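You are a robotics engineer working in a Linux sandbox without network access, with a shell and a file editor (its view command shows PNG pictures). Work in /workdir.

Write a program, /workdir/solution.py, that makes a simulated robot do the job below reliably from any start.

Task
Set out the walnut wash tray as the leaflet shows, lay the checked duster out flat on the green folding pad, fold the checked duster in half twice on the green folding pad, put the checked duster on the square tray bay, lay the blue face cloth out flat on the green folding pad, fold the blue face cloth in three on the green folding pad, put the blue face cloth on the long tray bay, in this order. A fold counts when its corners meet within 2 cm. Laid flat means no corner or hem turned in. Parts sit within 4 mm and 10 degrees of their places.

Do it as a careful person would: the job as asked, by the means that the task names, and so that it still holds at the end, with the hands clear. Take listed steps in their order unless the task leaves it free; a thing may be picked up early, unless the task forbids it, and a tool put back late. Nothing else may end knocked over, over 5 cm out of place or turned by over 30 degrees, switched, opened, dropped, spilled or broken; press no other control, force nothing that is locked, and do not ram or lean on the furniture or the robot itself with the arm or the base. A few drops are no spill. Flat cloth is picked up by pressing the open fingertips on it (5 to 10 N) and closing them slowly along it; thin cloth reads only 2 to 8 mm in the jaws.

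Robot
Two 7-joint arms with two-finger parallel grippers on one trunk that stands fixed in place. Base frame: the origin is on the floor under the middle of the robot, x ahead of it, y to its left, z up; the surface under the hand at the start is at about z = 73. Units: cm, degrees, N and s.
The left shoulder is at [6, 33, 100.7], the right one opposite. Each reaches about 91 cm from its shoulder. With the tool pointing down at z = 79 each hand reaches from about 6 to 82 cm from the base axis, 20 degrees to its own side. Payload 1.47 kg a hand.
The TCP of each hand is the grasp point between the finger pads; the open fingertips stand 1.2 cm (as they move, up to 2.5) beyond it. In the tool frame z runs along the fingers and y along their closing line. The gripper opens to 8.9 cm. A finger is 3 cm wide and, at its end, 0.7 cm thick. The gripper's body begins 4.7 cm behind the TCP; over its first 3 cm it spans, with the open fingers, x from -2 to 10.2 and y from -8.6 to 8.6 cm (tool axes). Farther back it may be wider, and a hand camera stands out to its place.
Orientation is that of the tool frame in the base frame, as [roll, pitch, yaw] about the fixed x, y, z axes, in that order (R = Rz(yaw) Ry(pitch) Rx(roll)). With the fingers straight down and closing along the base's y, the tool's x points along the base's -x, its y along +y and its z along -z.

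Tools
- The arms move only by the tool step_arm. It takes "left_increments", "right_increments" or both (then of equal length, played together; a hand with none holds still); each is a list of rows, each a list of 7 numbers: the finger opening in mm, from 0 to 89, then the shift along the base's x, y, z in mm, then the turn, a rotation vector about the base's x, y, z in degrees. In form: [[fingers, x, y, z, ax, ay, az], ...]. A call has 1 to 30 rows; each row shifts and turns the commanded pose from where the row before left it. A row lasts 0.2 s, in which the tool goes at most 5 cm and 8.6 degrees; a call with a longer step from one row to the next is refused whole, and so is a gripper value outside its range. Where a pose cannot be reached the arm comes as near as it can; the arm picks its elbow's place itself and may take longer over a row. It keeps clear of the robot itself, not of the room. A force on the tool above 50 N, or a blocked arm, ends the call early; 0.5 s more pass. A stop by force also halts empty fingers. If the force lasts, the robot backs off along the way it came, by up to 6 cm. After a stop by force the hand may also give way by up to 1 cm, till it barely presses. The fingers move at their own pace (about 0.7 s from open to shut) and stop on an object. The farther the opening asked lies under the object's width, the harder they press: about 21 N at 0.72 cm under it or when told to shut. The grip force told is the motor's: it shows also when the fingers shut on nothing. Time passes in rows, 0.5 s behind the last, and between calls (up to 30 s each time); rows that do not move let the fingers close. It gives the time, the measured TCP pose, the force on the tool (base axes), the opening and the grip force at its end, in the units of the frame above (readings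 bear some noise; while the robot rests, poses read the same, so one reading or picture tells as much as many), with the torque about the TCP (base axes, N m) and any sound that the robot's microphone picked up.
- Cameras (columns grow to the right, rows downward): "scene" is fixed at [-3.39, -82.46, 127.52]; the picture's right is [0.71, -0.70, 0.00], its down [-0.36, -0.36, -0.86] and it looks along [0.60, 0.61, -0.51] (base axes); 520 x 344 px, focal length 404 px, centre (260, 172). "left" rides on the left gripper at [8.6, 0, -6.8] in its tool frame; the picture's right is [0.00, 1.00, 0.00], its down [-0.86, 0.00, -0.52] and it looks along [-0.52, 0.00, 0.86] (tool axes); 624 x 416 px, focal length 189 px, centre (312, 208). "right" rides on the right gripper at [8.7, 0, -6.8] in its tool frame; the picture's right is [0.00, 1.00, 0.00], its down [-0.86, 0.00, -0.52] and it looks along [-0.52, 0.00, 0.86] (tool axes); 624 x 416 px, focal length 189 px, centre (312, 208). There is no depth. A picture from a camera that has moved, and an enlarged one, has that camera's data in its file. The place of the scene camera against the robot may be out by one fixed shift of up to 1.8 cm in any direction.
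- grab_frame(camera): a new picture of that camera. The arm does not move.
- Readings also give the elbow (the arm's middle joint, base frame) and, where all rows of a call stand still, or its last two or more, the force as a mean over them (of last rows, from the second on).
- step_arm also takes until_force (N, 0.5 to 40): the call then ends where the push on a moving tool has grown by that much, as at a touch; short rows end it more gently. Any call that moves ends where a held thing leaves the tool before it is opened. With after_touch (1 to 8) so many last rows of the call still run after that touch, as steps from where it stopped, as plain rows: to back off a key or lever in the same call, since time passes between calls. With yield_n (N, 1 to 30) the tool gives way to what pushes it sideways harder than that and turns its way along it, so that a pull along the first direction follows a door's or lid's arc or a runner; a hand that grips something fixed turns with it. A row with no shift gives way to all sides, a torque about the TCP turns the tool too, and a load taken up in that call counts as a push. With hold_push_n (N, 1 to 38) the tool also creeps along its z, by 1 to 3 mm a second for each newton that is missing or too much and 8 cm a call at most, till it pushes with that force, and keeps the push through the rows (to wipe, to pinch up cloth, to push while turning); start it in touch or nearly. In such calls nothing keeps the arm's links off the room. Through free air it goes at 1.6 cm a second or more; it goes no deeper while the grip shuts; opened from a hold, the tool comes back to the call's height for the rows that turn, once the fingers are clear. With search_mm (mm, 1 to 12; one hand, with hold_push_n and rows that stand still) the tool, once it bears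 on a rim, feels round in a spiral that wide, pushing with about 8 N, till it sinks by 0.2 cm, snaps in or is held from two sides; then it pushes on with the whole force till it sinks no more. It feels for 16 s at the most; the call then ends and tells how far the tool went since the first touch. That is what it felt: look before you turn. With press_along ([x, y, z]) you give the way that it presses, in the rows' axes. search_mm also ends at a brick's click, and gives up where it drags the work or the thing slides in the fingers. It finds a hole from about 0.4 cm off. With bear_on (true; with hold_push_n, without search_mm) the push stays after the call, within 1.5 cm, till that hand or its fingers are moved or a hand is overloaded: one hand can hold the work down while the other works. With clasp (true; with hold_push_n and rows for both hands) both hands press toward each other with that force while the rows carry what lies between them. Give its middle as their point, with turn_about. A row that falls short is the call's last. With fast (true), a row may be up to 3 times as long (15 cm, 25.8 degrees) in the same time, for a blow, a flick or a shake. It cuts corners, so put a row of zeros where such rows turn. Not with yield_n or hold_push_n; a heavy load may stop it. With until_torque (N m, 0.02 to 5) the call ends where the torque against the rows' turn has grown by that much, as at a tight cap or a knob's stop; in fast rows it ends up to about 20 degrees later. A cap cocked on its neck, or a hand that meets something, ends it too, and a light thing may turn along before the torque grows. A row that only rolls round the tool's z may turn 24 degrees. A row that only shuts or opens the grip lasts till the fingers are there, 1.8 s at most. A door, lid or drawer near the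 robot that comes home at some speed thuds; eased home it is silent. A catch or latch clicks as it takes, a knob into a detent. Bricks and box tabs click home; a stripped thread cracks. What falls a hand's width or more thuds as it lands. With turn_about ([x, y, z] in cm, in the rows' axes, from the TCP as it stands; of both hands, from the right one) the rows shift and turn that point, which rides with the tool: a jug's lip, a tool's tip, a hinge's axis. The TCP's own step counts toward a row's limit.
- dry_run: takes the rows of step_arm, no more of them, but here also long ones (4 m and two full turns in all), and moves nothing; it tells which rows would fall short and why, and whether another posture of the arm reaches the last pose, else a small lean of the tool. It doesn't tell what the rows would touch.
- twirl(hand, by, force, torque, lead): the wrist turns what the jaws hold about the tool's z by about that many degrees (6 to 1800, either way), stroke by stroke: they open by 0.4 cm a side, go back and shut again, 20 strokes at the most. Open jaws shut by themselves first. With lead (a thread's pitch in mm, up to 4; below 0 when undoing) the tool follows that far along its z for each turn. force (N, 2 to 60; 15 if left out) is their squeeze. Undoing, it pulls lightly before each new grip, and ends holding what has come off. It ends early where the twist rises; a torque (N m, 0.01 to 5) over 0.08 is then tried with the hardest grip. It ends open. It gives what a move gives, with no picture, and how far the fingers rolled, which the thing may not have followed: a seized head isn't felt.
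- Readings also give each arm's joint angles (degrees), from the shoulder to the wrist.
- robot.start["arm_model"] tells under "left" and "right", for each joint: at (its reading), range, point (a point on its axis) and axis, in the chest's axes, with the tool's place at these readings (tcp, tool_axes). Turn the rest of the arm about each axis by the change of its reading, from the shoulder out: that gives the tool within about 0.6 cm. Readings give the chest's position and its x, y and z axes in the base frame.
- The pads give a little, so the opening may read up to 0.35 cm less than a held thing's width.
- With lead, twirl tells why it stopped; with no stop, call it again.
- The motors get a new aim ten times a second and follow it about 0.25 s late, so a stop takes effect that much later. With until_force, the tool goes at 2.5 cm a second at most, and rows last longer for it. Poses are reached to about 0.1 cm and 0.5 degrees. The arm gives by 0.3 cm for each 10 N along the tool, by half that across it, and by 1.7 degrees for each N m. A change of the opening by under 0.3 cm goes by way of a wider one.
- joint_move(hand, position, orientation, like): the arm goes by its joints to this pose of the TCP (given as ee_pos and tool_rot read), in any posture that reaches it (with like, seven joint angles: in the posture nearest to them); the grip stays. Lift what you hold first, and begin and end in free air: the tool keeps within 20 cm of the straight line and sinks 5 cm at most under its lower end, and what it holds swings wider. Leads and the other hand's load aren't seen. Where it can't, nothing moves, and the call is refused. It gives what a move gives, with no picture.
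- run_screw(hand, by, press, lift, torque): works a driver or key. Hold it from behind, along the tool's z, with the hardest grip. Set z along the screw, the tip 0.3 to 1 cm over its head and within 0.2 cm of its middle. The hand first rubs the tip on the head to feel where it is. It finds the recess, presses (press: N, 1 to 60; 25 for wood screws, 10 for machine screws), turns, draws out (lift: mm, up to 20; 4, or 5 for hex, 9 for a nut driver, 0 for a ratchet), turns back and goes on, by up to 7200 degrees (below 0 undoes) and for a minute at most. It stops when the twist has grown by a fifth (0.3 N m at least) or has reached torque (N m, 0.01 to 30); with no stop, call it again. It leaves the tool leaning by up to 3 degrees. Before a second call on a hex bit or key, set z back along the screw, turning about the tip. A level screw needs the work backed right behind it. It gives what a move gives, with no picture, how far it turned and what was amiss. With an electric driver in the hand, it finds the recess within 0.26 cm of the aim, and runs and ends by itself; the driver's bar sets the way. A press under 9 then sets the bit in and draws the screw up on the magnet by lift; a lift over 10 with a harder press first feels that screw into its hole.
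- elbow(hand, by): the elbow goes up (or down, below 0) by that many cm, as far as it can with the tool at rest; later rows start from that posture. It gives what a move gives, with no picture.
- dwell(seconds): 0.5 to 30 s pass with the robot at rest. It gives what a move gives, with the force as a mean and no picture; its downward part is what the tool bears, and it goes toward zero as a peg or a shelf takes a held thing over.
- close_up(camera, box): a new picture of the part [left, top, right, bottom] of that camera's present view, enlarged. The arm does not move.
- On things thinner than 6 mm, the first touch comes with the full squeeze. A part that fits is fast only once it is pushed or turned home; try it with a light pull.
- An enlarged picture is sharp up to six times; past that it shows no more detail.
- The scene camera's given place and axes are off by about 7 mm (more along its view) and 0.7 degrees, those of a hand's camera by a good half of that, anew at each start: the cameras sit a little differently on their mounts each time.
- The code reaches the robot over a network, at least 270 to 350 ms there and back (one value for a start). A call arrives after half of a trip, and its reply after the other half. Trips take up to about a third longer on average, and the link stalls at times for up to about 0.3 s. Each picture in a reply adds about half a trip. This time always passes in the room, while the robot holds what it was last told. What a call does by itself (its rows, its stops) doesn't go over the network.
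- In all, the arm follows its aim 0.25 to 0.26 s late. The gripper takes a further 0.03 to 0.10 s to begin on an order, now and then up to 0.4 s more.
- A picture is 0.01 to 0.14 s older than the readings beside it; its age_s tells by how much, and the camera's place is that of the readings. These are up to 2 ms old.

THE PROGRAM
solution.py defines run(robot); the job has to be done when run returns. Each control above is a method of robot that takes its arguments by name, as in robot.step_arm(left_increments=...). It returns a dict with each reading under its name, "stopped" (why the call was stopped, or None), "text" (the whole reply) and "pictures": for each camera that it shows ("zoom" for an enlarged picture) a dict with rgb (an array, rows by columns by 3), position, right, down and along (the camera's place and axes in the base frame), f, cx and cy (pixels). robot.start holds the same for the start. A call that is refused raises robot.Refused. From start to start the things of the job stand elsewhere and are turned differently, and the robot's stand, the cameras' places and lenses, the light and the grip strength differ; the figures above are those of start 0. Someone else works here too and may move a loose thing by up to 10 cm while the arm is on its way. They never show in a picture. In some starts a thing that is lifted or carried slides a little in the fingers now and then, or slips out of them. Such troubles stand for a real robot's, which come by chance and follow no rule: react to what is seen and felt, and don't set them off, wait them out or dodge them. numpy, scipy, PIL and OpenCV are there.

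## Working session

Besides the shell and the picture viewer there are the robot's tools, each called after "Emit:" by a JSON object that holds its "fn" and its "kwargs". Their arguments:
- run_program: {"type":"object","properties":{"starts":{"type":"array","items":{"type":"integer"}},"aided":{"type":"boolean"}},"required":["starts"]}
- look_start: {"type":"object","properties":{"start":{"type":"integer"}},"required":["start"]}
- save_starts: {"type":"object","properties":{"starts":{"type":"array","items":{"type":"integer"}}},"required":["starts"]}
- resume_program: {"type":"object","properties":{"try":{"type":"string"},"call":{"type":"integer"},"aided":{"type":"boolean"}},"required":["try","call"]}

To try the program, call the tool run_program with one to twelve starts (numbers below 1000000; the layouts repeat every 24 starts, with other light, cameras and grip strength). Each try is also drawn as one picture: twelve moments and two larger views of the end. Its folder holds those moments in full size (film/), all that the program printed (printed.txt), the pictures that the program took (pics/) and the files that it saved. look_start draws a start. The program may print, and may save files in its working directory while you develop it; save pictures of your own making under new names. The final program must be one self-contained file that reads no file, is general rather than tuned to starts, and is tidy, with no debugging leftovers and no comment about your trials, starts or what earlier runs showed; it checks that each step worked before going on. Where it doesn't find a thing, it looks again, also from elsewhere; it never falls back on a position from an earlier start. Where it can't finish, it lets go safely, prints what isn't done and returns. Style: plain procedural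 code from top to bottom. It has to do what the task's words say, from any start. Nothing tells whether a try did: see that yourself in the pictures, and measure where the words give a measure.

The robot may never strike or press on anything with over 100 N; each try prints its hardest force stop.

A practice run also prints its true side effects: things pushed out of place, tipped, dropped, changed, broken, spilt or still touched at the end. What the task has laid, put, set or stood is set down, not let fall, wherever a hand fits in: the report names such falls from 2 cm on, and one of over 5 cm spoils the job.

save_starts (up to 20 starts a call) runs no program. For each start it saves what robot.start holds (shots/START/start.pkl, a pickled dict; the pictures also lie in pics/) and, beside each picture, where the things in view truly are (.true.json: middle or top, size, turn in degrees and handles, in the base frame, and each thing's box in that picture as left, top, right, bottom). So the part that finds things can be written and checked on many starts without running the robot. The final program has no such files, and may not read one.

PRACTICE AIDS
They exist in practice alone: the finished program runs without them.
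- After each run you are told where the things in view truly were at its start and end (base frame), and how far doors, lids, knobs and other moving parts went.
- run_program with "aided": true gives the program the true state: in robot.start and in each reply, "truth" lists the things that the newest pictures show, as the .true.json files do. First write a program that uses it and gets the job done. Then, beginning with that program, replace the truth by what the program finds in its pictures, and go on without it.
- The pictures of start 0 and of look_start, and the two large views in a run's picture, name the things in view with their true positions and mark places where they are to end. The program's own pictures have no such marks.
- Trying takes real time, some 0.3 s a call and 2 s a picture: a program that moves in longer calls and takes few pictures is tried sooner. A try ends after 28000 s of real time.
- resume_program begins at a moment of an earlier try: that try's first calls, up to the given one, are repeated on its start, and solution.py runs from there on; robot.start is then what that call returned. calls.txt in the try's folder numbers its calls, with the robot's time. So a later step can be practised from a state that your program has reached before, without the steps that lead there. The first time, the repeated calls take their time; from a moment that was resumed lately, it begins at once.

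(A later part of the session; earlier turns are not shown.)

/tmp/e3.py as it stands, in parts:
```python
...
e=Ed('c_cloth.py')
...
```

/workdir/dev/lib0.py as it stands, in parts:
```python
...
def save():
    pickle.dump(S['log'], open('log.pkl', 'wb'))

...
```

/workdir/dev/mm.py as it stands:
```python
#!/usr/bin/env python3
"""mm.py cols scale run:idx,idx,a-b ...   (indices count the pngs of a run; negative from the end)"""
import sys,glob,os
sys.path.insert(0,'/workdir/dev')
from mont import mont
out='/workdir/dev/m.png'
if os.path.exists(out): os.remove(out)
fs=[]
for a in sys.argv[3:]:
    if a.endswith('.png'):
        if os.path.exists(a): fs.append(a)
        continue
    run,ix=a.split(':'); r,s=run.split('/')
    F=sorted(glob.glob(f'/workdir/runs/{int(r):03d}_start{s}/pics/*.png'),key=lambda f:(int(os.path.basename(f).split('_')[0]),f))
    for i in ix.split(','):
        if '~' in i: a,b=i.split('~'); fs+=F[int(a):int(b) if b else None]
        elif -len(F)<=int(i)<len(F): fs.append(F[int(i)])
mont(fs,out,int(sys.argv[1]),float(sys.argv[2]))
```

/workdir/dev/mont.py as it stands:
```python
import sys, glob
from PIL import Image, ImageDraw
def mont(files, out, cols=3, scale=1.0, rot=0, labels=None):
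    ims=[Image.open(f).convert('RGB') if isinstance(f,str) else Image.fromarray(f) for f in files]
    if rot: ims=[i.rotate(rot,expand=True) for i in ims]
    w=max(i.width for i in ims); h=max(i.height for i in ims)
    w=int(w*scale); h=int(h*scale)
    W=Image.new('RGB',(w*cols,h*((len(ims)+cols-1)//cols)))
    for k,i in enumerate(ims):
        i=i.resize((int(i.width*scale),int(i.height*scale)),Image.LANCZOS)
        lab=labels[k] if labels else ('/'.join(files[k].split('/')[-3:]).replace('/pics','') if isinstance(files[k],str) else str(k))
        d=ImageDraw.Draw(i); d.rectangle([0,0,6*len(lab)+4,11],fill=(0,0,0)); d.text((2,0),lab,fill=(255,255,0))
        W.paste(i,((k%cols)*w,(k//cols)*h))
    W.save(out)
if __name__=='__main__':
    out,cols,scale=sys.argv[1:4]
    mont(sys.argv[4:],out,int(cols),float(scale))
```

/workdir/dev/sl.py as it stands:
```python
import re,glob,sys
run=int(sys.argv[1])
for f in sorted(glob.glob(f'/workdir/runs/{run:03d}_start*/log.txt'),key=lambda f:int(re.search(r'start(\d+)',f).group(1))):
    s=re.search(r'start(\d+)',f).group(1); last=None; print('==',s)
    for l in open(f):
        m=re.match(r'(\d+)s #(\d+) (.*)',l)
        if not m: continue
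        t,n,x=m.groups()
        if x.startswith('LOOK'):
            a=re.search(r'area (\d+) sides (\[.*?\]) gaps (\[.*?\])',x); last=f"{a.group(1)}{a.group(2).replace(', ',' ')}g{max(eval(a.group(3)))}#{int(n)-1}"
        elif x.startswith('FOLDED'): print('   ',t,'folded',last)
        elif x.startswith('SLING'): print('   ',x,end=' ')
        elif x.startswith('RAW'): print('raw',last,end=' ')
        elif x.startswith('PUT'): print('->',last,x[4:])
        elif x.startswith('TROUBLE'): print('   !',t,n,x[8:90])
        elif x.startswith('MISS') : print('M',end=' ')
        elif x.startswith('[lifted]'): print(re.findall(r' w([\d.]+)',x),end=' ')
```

```bash
cd /workdir; python3 dev/sl.py 32 | cut -c1-130; grep -E 'JAM|PIN HOLDS|far hem|\[heap' runs/032_*/log.txt | cut -c10-170; for s in 3 9; do tail -3 runs/032_start$s/log.txt | cut -c1-170; done; cat dev/put.py
```

```text
== 3
    234 folded 215[8.4 25.9 8.2 26.0]g0.4#25
    SLING pad 4.5 ['1.66', '0.42'] -> 211[24.9 7.6 24.2 9.7]g1.7#30 0.62
    SLING bay 2.4 ['0.64', '0.4'] -> 196[23.7 7.1 23.2 9.8]g1.0#37 0.66 0.45 [-1.55, -7.49]
   ! 389 39 test of put down
== 4
   ! 94 16 the lowest point of the cloth is not clear
    305 folded 217[8.3 26.8 8.4 25.3]g0.5#28
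    SLING pad 2.4 ['0.39', '0.43'] -> 185[10.7 22.7 8.2 18.0]g0.3#33 4.61
    SLING bay 4.5 ['1.07', '0.5'] -> 197[23.6 7.7 21.8 9.9]g1.3#38 0.83 -0.11 [0.41, -9.29]
   ! 469 40 test of put down
== 9
    260 folded 217[25.4 7.8 24.7 9.7]g0.5#25
    SLING bay 4.5 ['0.72', '0.53'] -> 205[23.0 7.6 23.5 10.2]g1.0#30 1.12 -0.19 [0.86, -9.59]
   ! 357 32 test of put down
== 10
    297 folded 209[26.1 8.1 26.7 7.8]g0.7#27
    SLING pad 2.4 ['1.07', '0.52'] -> 213[8.8 26.4 8.2 24.2]g1.0#32 -0.29
    SLING bay 4.5 ['1.14', '0.53'] -> 203[8.1 25.5 8.1 24.2]g0.6#37 -0.66 -0.59 [0.41, -8.58]
   ! 457 39 test of put down
== 12
   ! 129 22 no corner was caught
    461 folded 207[26.1 8.3 24.6 8.1]g0.5#48
    SLING bay 2.4 ['0.62', '0.66'] -> 205[10.0 25.5 7.9 22.6]g2.0#55 0.92 -0.52 [0.88, -9.31]
== 13
M     521 folded 215[10.1 25.4 7.3 25.3]g2.5#44
    SLING bay 4.5 ['0.33', '0.38'] -> 208[9.3 25.9 8.2 24.4]g2.3#51 1.02 -0.15 [0.86, -9.88]
== 15
    259 folded 227[9.3 24.4 9.1 25.0]g0.4#28
    SLING pad 4.5 ['0.72', '0.65'] -> 204[7.9 24.5 9.7 23.0]g1.2#31 0.58
    SLING bay 2.4 ['1.17', '0.85'] -> 194[8.2 24.3 9.1 21.8]g1.4#36 0.84 -0.16 [0.96, -8.91]
   ! 410 38 test of put down
== 17
    274 folded 216[26.1 7.7 26.2 8.9]g0.5#28
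    SLING pad 2.4 ['1.24', '0.69'] -> 219[10.1 23.9 7.8 25.8]g1.0#31 0.97
    SLING bay 4.5 ['1.15', '0.6'] -> 216[10.5 23.7 7.4 24.6]g0.7#38 1.42 -0.34 [1.42, -8.55]
   ! 426 40 test of put down
== 22
    256 folded 223[24.7 9.0 25.0 9.2]g0.7#27
    SLING pad 4.5 ['0.6', '0.48'] -> 209[7.9 25.8 10.0 22.4]g0.8#32 0.85
    SLING bay 2.4 ['0.52', '0.59'] -> 208[25.8 9.4 23.7 7.6]g0.7#37 0.3 -0.0 [0.41, -8.63]
   ! 410 39 test of put down
== 24
M     445 folded 203[25.4 8.7 24.2 7.8]g0.4#35
    SLING bay 4.5 ['1.37', '0.99'] -> 191[23.6 7.9 23.1 8.8]g1.5#43 0.24 0.88 [-0.82, -7.56]
== 726
    225 folded 211[25.4 7.8 24.9 9.0]g0.4#25
    SLING pad 2.4 ['1.3', '0.37'] -> 202[9.7 22.3 8.0 24.4]g1.3#28 0.58
    SLING bay 4.5 ['0.62', '0.69'] -> 199[22.9 7.9 22.6 10.0]g1.9#35 0.91 -0.34 [-0.21, -9.18]
   ! 381 37 test of put down
start10/log.txt:282s #27 far hem [13.0, 13.2]
start10/log.txt:324s #30 JAM right 14.2 [-1.49, 0.09, -0.11] [-2.6, 0.0, 0.1]
start10/log.txt:457s #39 [heap] rt=1168 L[39.89, 41.71, 103.98] w8.88 R[41.99, 9.09, 121.83] w0.25
start12/log.txt:443s #48 far hem [13.9, 14.3]
start12/log.txt:516s #53 JAM left 14.2 [3.59, 0.21, -0.02] [2.0, 0.5, -0.7]
start13/log.txt:498s #44 far hem [13.6, 13.0]
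start13/log.txt:564s #49 JAM right 12.8 [-1.82, 0.16, -0.58] [-3.1, -0.3, 0.0]
start15/log.txt:242s #28 far hem [13.8, 14.2]
start15/log.txt:410s #38 [heap] rt=1047 L[39.98, 41.54, 103.97] w8.87 R[41.99, 8.49, 121.57] w0.71
start17/log.txt:256s #28 far hem [13.3, 13.0]
start17/log.txt:373s #36 JAM right 15.0 [-0.7, -0.15, -0.28] [-3.0, 0.2, 0.0]
start17/log.txt:426s #40 [heap] rt=1186 L[40.12, 26.59, 103.98] w8.9 R[42.17, -6.74, 121.69] w0.31
start22/log.txt:239s #27 far hem [14.1, 13.8]
start22/log.txt:292s #30 JAM left 15.0 [3.71, 0.07, -1.15] [2.2, -0.6, 0.2]
start22/log.txt:410s #39 [heap] rt=1146 L[40.04, 36.76, 103.97] w8.82 R[41.74, 3.55, 121.62] w0.67
start24/log.txt:428s #35 far hem [13.7, 14.1]
start3/log.txt:211s #25 far hem [13.8, 13.2]
start3/log.txt:264s #28 JAM right 13.2 [-2.11, 0.02, -0.75] [-2.3, 1.0, -0.2]
start3/log.txt:346s #35 JAM left 14.9 [2.34, -0.05, -0.04] [1.9, -0.7, 0.3]
start3/log.txt:389s #39 [heap] rt=1037 L[40.06, 26.5, 104.13] w8.88 R[41.71, -6.25, 121.45] w0.45
start4/log.txt:288s #28 far hem [13.0, 13.2]
start4/log.txt:334s #31 JAM right 13.3 [-4.28, 0.08, -0.09] [-3.0, -0.2, 0.3]
start4/log.txt:469s #40 [heap] rt=1345 L[40.07, 31.4, 103.98] w8.83 R[41.88, -1.44, 121.58] w0.24
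start726/log.txt:207s #25 far hem [14.2, 14.2]
start726/log.txt:325s #33 JAM right 15.3 [-2.03, -0.16, -0.68] [-0.4, 0.1, -0.5]
start726/log.txt:381s #37 [heap] rt=1095 L[35.8, 26.63, 104.04] w8.9 R[37.62, -6.66, 121.74] w0.25
start9/log.txt:242s #25 far hem [14.0, 13.9]
start9/log.txt:357s #32 [heap] rt=902 L[35.38, 26.6, 104.03] w8.91 R[37.44, -6.39, 121.59] w0.4
410s #40 tidied left [19.4, -3.3, 37.0, 115.2, -17.4, 57.3, 64.7] [19.4, -3.5, 37.0, 115.4, -17.3, 57.1, 64.7]
411s #40 tidied right [-25.7, -26.0, 12.3, 129.2, 5.2, 76.6, 74.0] [-15.1, -25.3, 3.7, 129.3, 1.3, 76.4, 77.8]
411s #40 [end] rt=1084 L[38.09, -6.43, 102.17] w8.88 R[40.17, -39.49, 103.92] w8.9
379s #33 tidied left [28.1, -8.8, 33.4, 120.0, -15.1, 58.7, 68.4] [28.1, -8.8, 33.4, 120.1, -15.0, 58.6, 68.5]
381s #33 tidied right [-62.4, -45.7, 34.9, 134.9, 24.1, 85.5, 51.6] [-15.7, -35.1, 2.6, 136.1, 1.3, 79.0, 76.3]
381s #33 [end] rt=978 L[32.69, -6.5, 102.01] w8.91 R[35.41, -39.53, 104.03] w8.85
"""put.py run letter [starts]: mm args: folded, lifted, bay top, bay side"""
import re,glob,sys
run=int(sys.argv[1]); which=sys.argv[2]; offs=[int(a) for a in sys.argv[3].split(',')]
for f in sorted(glob.glob(f'/workdir/runs/{run:03d}_start*/log.txt')):
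    s=re.search(r'start(\d+)',f).group(1)
    if len(sys.argv)>4 and s not in sys.argv[4:]: continue
    cur=None
    for l in open(f):
        m=re.match(r'(\d+)s #(\d+) (\S+) ?(.*)',l)
        if not m: continue
        if m.group(3)=='FOLD': cur=m.group(4)[0]
        if m.group(3)=='FOLDED': fo=int(m.group(2))-1
        if m.group(3)=='PUT' and cur==which:
            n=int(m.group(2))-1; idx=[fo,fo+1,n-1,n,n+1]; print(f'{run}/{s}:'+','.join(str(idx[k]) for k in offs),end=' ')
```

```bash
cd /workdir && python3 dev/mm.py 6 0.52 32/3:25,30,31 32/4:28,33,34 32/9:25,30,31 32/12:48,55,56 32/15:28,31,32 32/17:28,31,32 32/22:27,32,33 32/726:25,28,29 32/3:28,29 32/4:31,32 32/22:30,31; python3 - <<'EOF'
from PIL import Image
import glob
F=sorted(glob.glob('/workdir/runs/028_*/film.png')); W=Image.new('RGB',(1920,1200))
for i,f in enumerate(F): W.paste(Image.open(f).crop((640,600,1280,1000)).resize((480,300)),(i%4*480,i//4*300))
W.crop((0,0,1920,900)).save('/workdir/dev/e.png')
EOF
ls runs/028_start488/film | tail -3
```

```text
ls: cannot access 'runs/028_start488/film': No such file or directory
```

View /workdir/dev/m.png

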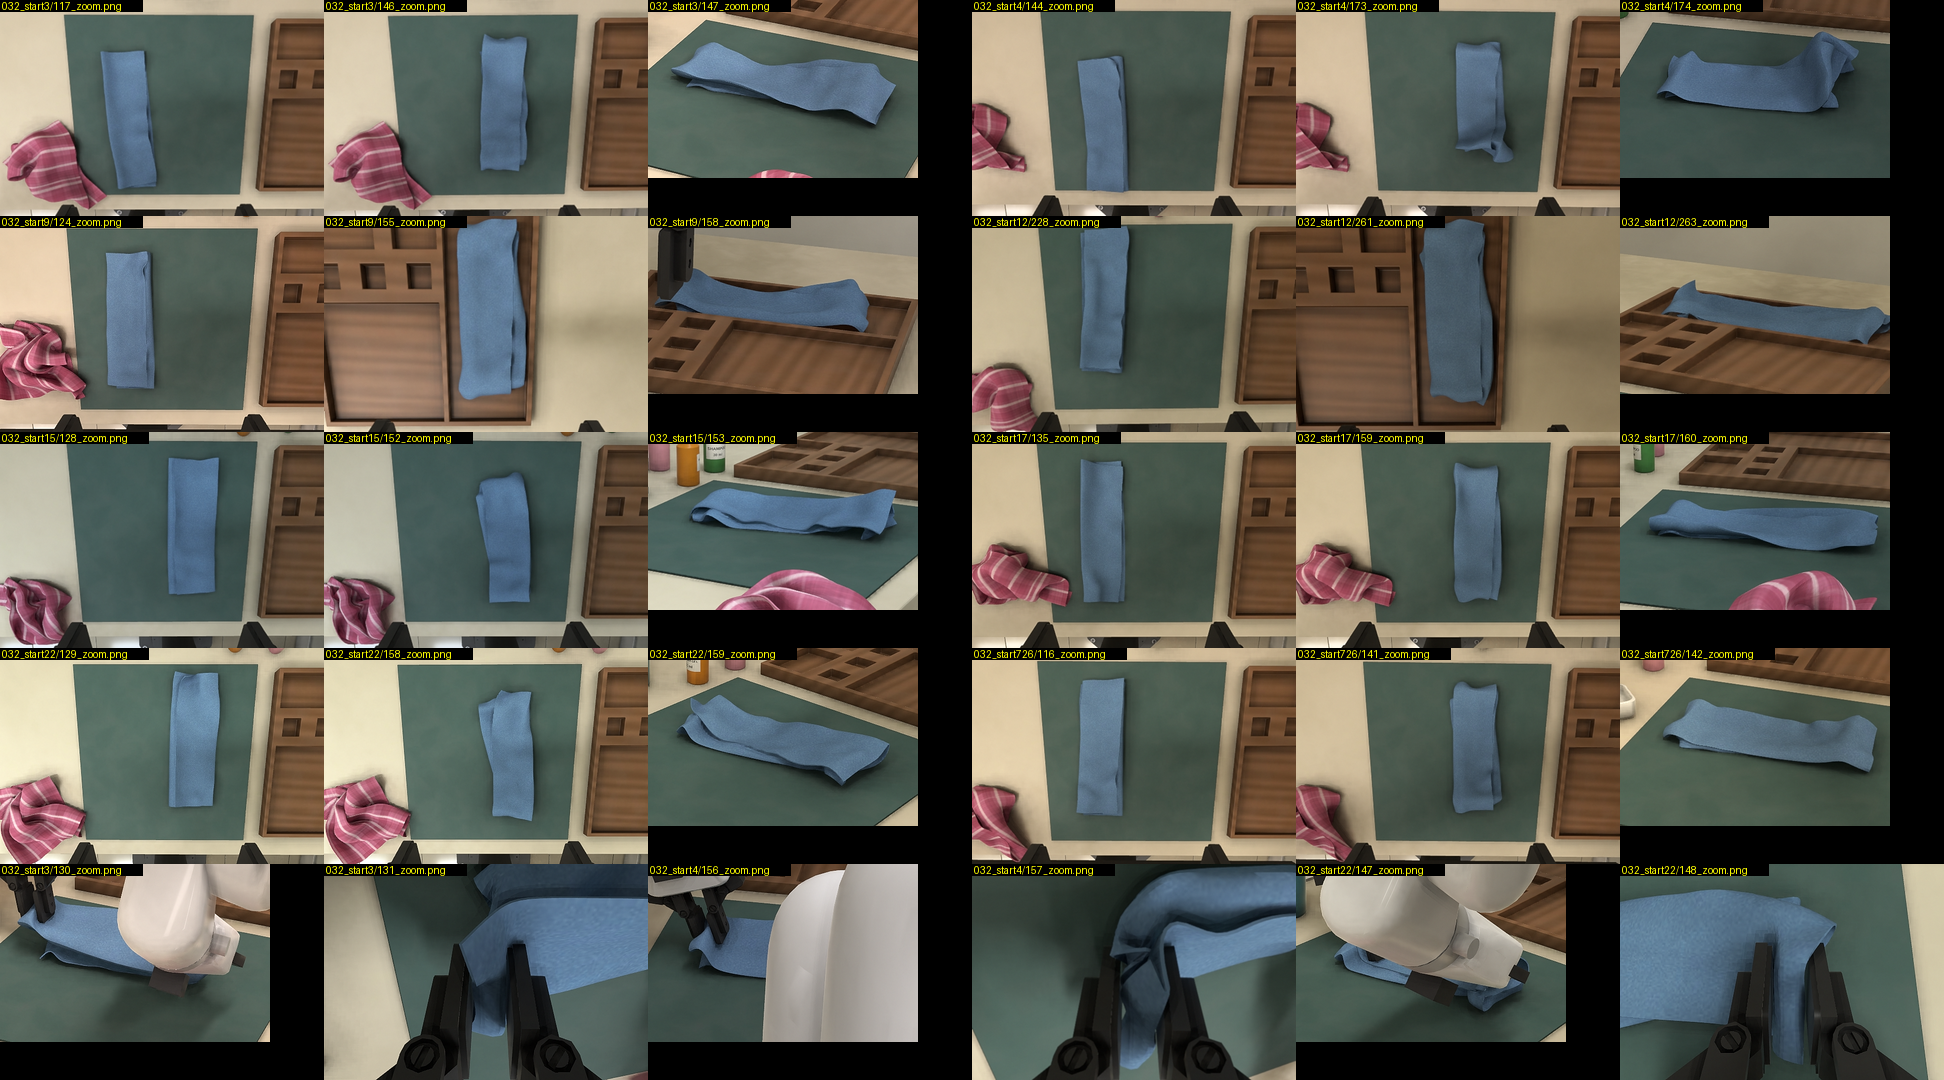

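```bash
cd /workdir; ls src dev; wc -l src/*; grep -n "def sling_into_long_bay" -A75 src/c_cloth.py
```

```text
dev:
apex.py
build.sh
cal.py
col.py
corner.py
e.png
ears.py
ed.py
lay.py
lib0.py
lib1.py
m.png
m1.png
m2.png
m_right0.png
m_right1.png
m_scene0.png
m_scene1.png
map.py
mm.py
mock.py
mont.py
off.py
pairs.py
pk.py
put.py
r12.py
seq.sh
sl.py
sm.py
t1.py
t2.py
t3.py
t4.py
t5.py
t6.py
tr.py
tray.py
undef.py
z.py
zf.py
zo.py

src:
a_base.py
b_tray.py
c_cloth.py
d_job.py
x_exp1.py
x_exp10.py
x_exp11.py
x_exp12.py
x_exp13.py
x_exp14.py
x_exp15.py
x_exp2.py
x_exp3.py
x_exp4.py
x_exp5.py
x_exp6.py
x_exp7.py
x_exp8.py
x_exp9.py
x_grip.py
x_head.py
x_lay.py
x_noise.py
x_tray.py
y_dev.py
   470 src/a_base.py
   564 src/b_tray.py
   808 src/c_cloth.py
    87 src/d_job.py
   116 src/x_exp1.py
    16 src/x_exp10.py
    53 src/x_exp11.py
    50 src/x_exp12.py
    26 src/x_exp13.py
    31 src/x_exp14.py
    35 src/x_exp15.py
    39 src/x_exp2.py
    39 src/x_exp3.py
    48 src/x_exp4.py
    44 src/x_exp5.py
    54 src/x_exp6.py
    48 src/x_exp7.py
    56 src/x_exp8.py
    44 src/x_exp9.py
     8 src/x_grip.py
    23 src/x_head.py
     3 src/x_lay.py
    25 src/x_noise.py
    11 src/x_tray.py
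    18 src/y_dev.py
  2716 total
768:def sling_into_long_bay(cloth, line):
769-    """The hands take the strip by its two ends and carry it sagging between them. Then one holds it while the other,
770-    with a loosened grip, strokes off its end, which straightens it. Returns by how much the strip stays short of the bay."""
771-    edges, bite, pad = {h: hem_facing(quadrangle(line), -SIDE[h] * AHEAD) for h in HANDS}, 5.4, state['pad'][:2]
772-    spots = [kept_on_pad(ends.mean(0) - bite * normal, normal, bite + 1.4) for ends, normal in edges.values()]
773-    middle, span, angle = np.mean(spots, 0), norm(spots[1] - spots[0]), heading(spots[1] - spots[0])
774-    sag, slack = 0.19 * span + 1.5, 0.88 * span
775-    if plan_sling(span)[-1] > 0 and 'nudged' not in state:
776-        nudge_tray(np.array([-3.1, np.clip(pad[1] - PAD_HALF - state['tray'][1] - TRAY_HALF - 0.5, 0, 2.7)]))
777-    end, turn, lean, aside, swing = plan_sling(span)
778-    pinch(lambda height: facing(middle, height, span, angle, dict.fromkeys(HANDS, 0), aside, 0), 10 * bite + 14,
779-          {h: normal for h, (_, normal) in edges.items()}, 0.2, 10)
780-
781-    def pose(part, height, apart, hands=HANDS, slant=SLANT):
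782-        goals = facing(middle + part * (end - middle), height, apart, angle + part * (turn - angle),
783-                       {h: lean[h] + 2.5 * max(16 - apart, 0) - 0.5 * max(apart - 16, 0) for h in HANDS}, aside, slant)
784-        return {h: goals[h] for h in hands}
785-
786-    move({**pose(0, sag, slack, slant=0), 'step': 1.2}, {**pose(0, 14 + sag, slack), 'step': 2.5})
787-    view(13); tell('lifted')  # DEV
788-    if not holds_cloth(*HANDS):
789-        raise Trouble('the %s was not caught' % cloth)
790-    move(*[{**pose(part, 14 + sag, slack), 'step': 2.5} for part in (0.3, 0.6, 0.8, 1)])
791-    move({**pose(1, sag + 1, slack), 'step': 2}, {**pose(1, 0.6 * sag + 1, 0.35 * slack + 0.65 * span), 'step': 1}, {**pose(1, 2.4, span), 'step': 1})
792-    for hand in ('right', 'left'):
793-        stroke = {**pose(1, state.get('var', 2.4), span + 14, [hand]), 'step': 0.5}
794-        for opening in (10 * jaws(hand) + 9, 26, 45):
795-            move({hand: goal(grip=opening), 'rows': 3})
796-            if not move(stroke, until_force=5):
797-                break
798-            log('JAM', hand, opening, place(hand) - stroke[hand][0], state['reading'][hand + '_wrist_force']); scene(at(end, 76), 10); peek([hand])  # DEV
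799-        move({**with_grip(pose(1, 7, span + 14, [hand]), 35), 'step': 1.5, 'ease': True})
800-        if hand == 'right':
801-            move(with_grip(pose(1, 6, span, [hand]), 0), {**pose(1, 1.2, span, [hand]), 'step': 2})
802-            move({**shifted(0, [hand]), 'rows': 4}, hold_push_n=6)
803-    if holds_cloth('right'):
804-        log('PIN HOLDS')  # DEV
805-        move({'right': goal(grip=50), 'rows': 5, 'ease': True})
806-    move(shifted(4 * UP, ['right']), shifted([0, -10, 20], ['right']))
807-    move({'left': goal(place('left') + [5, 12, 7])}, {'left': goal(at(work_place() - 6 * LEFT, 98), lean=(0, 0))}, {'left': park('left')})
808-    return 1.4 * swing
```

```bash
cd /workdir; grep -n "def sling_into_long_bay" -A62 src_v25/c_cloth.py; grep -n "DEV" src/*.py | head -100
```

```text
726:def sling_into_long_bay(cloth, line):
727-    """The hands take the strip by its two ends and carry it sagging between them. Returns by how much the left one stays short of the bay."""
728-    edges, bite = {h: hem_facing(quadrangle(line), -SIDE[h] * AHEAD) for h in HANDS}, 5.4
729-    spots = [ends.mean(0) - bite * normal for ends, normal in edges.values()]
730-    middle, span, angle = np.mean(spots, 0), norm(spots[1] - spots[0]), heading(spots[1] - spots[0])
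731-    sag, slack = 0.19 * span + 1.5, 0.88 * span
732-    gap = state['pad'][1] - PAD_HALF - state['tray'][1] - TRAY_HALF
733-    if plan_sling(span)[-1] > 0 and gap > 1:
734-        nudge_tray(min(gap - 0.3, 3))
735-    end, turn, lean, aside, swing = plan_sling(span)
736-    pinch(lambda height: facing(middle, height, span, angle, dict.fromkeys(HANDS, 0), aside, 0), 10 * bite + 14,
737-          {h: normal for h, (_, normal) in edges.items()}, 0.2, 10)
738-
739-    def pose(part, height, apart):
740-        return facing(middle + part * (end - middle), height, apart, angle + part * (turn - angle),
741-                      {h: lean[h] + 2.5 * max(16 - min(apart, span), 0) for h in HANDS}, aside, 32 * part)
742-
743-    move({**pose(0, sag, slack), 'step': 1.2}, {**pose(0, 14 + sag, slack), 'step': 2.5})
744-    view(13); tell('lifted')  # DEV
745-    if not holds_cloth(*HANDS):
746-        raise Trouble('the %s was not caught' % cloth)
747-    move(*[{**pose(part, 14 + sag, slack), 'step': 2.5} for part in (0.3, 0.6, 0.8, 1)])
748-    move({**pose(1, sag + 1, slack), 'step': 2}, {**pose(1, 0.6 * sag + 1, 0.35 * slack + 0.65 * span), 'step': 1}, {**pose(1, 1.4, span + 0.5), 'step': 1})
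749-    move({**with_grip(pose(1, 1.7, span + 5), 40), 'rows': 6, 'ease': True}, {**pose(1, 2.7, span + 8), 'step': 0.7}, {**pose(1, 5.5, span + 8), 'step': 2})
750-    move({'right': goal(place('right') + [0, -10, 16])})
751-    move({'left': goal(place('left') + [2, 12, 8])}, {'left': goal(at(work_place() - 6 * LEFT, 98), lean=(0, 0))}, {'left': park('left')})
752-    return swing
src/a_base.py:5:import time, pickle  # DEV
src/a_base.py:39:def log(*a):  # DEV
src/a_base.py:40:    if a[0] == 'TROUBLE' and not isinstance(a[1], Trouble): import traceback; a = (*a, 'BUG', traceback.format_exc()[-700:].replace('\n', '|'))  # DEV
src/a_base.py:41:    open('log.txt', 'a').write(f"{state['reading']['clock']:.0f}s #{state['npic']} " + ' '.join(str(np.round(x, 2).tolist()) if isinstance(x, (np.ndarray, float)) else str(x) for x in a) + '\n')  # DEV
src/a_base.py:42:def tell(tag):  # DEV
src/a_base.py:43:    r = state['reading']; log(f"[{tag}] rt={time.time()-state['t0']:.0f} L{r['left_ee_pos']} w{r['left_width']} R{r['right_ee_pos']} w{r['right_width']}")  # DEV
src/a_base.py:44:def truth(name):  # DEV
src/a_base.py:45:    t = state.get('truth', {}).get(name); return np.array([*t['centre'], t['yaw'], t['tilt']]) if t and 'centre' in t else np.zeros(5)  # DEV
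src/a_base.py:89:def keep(reply):  # DEV
src/a_base.py:90:    state['replies'].append({k: v for k, v in reply.items() if k != 'pictures'})  # DEV
src/a_base.py:91:    state.setdefault('truth', {}).update({t['name']: t for t in reply.get('truth') or []})  # DEV
src/a_base.py:92:    state['npic'] += len(reply.get('pictures') or {})  # DEV
src/a_base.py:101:    keep(reply)  # DEV
src/a_base.py:133:    state.update(t0=time.time(), replies=[], npic=0); keep(robot.start)  # DEV
src/a_base.py:235:        if early and not stopped: log('early', reply['text'][early.start():][:90].split('\n')[0])  # DEV
src/a_base.py:248:                log('short', h, last[h], place(h), state['attitude'][h], state['reading'][h + '_joint angles'])  # DEV
src/a_base.py:266:    log('tidied', hand, joints, state['reading'][hand + '_joint angles'])  # DEV
src/a_base.py:429:    log('mount', fit, [len(s) for _, s in found], float(np.median(abs(result.fun)) * 0.03))  # DEV
src/b_tray.py:77:    log('tray', tray, int(seen.sum()), float(np.median(abs(result.fun))))  # DEV
src/b_tray.py:114:            log('leaflet', np.c_[np.polyval(slope.x, ends), ends] - pad)  # DEV
src/b_tray.py:183:        log('lying?', np.array(middle), np.array(sides), way, float(first), float(second), 'true', truth(name))  # DEV
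src/b_tray.py:217:            log('part', name.split()[0], found[0], found[1], 'true', truth(name))  # DEV
src/b_tray.py:302:    log('fetch', name.split()[0], *best[2:], 'room', float(best[1]))  # DEV
src/b_tray.py:315:    log('took', jaws(hand), place(hand) - point)  # DEV
src/b_tray.py:343:    log('carry', z, via - start)  # DEV
src/b_tray.py:374:    log('stood', place(hand) - at(foot, PAD_Z) - offset, jaws(hand))  # DEV
src/b_tray.py:414:    log('paper', ''.join(str(int(9 * p)) for p in paper[::2]))  # DEV
src/b_tray.py:434:    log('rim', place('right') - seat)  # DEV
src/b_tray.py:437:        log('peck', place('right') - seat)  # DEV
src/b_tray.py:442:        log('search', place('right') - seat)  # DEV
src/b_tray.py:447:        log('home', place('right') - seat)  # DEV
src/b_tray.py:463:        log('label', float(tray[2] + 180 - turn))  # DEV
src/b_tray.py:487:    log('sits?', pose[:2] - placed(tray, part.place), float(turn))  # DEV
src/b_tray.py:545:            log('TROUBLE', trouble)  # DEV
src/b_tray.py:563:    log('survey', [(k.split()[0], (v[:2] - truth(k)[:2]).round(1).tolist()) for k, v in state['parts'].items()])  # DEV
src/c_cloth.py:128:    if line is not None:  # DEV
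src/c_cloth.py:129:        q = quadrangle(line); p = state['pad'][:2]; log('LOOK area', round(area(line)), 'sides', side_lengths(q).round(1), 'gaps', corner_gaps(line, q).round(1), 'mid', (q.mean(0) - p).round(1), 'K', [(*(k['point'] - p).round().astype(int).tolist(), round(k['angle']), round(float(k['flaw']), 1)) for k in corners(line)])  # DEV
src/c_cloth.py:130:        t = state['truth'].get(cloth)  # DEV
src/c_cloth.py:131:        if t: log('TRUE', (np.array(t['corners']) - at(p, PAD_Z)).round(1), 'top', round(t['top_z'] - PAD_Z, 1))  # DEV
src/c_cloth.py:213:        tell('pinched')  # DEV
src/c_cloth.py:217:        log('MISS', hands)  # DEV
src/c_cloth.py:278:    tell('taut')  # DEV
src/c_cloth.py:381:    log('tip', tip, 'len', norm(tip - top))  # DEV
src/c_cloth.py:387:    tell('took')  # DEV
src/c_cloth.py:437:        log('apex', [(*(k['point'] - pad).round().astype(int).tolist(), round(k['angle']), round(float(k['flaw']), 1), round(norm(k['point'] - place('left')[:2]))) for k in found])  # DEV
src/c_cloth.py:495:    log('hem', best and (round(float(best[0]), 1), (best[1] - state['pad'][:2]).round().tolist()))  # DEV
src/c_cloth.py:513:    log('span', span)  # DEV
src/c_cloth.py:569:                log('WIPE')  # DEV
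src/c_cloth.py:573:                log('SMOOTH', 'd')  # DEV
src/c_cloth.py:578:                log(('RELAY' if face > 0 else 'VRELAY') if hem else 'HEAP')  # DEV
src/c_cloth.py:582:            log('TROUBLE', trouble)  # DEV
src/c_cloth.py:682:    log('far hem', [round(float((far[h] - middle) @ ahead), 1) for h in HANDS])  # DEV
src/c_cloth.py:727:    view(10)  # DEV
src/c_cloth.py:751:    log('short of the bay', short, tilt, aside['left'], swing)  # DEV
src/c_cloth.py:763:    tell('nudged'); log('by', by, state['reading']['right_wrist_force']); scene(at(touch + by, 75), 8)  # DEV
src/c_cloth.py:787:    view(13); tell('lifted')  # DEV
src/c_cloth.py:798:            log('JAM', hand, opening, place(hand) - stroke[hand][0], state['reading'][hand + '_wrist_force']); scene(at(end, 76), 10); peek([hand])  # DEV
src/c_cloth.py:804:        log('PIN HOLDS')  # DEV
src/d_job.py:34:            log('FOLD', cloth)  # DEV
src/d_job.py:37:            log('FOLDED', float(untidiness(cloth, line))); scene(at(line.mean(0), 74), 9 if cloth == DUSTER else 11)  # DEV
src/d_job.py:45:            log('PUT', float(untidy), float(outside), float(short)); move({'right': park('right')}); scene(at(line.mean(0), 74.5), 9 if cloth == DUSTER else 11)  # DEV
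src/d_job.py:53:            log('TROUBLE', trouble)  # DEV
src/d_job.py:63:    log('check', [(name.split()[0], name in seen and (state['parts'][name][:2] - placed(state['tray'], PARTS[name].place)).round(1).tolist()) for name in state['loose']])  # DEV
src/d_job.py:76:        tell('tray')  # DEV
src/d_job.py:82:        log('TROUBLE', trouble)  # DEV
src/d_job.py:84:    except Exception:  # DEV
src/d_job.py:85:        import traceback; log(traceback.format_exc()[-900:])  # DEV
src/d_job.py:87:    tell('end'); pickle.dump(state['replies'], open('log.pkl', 'wb'))  # DEV
```

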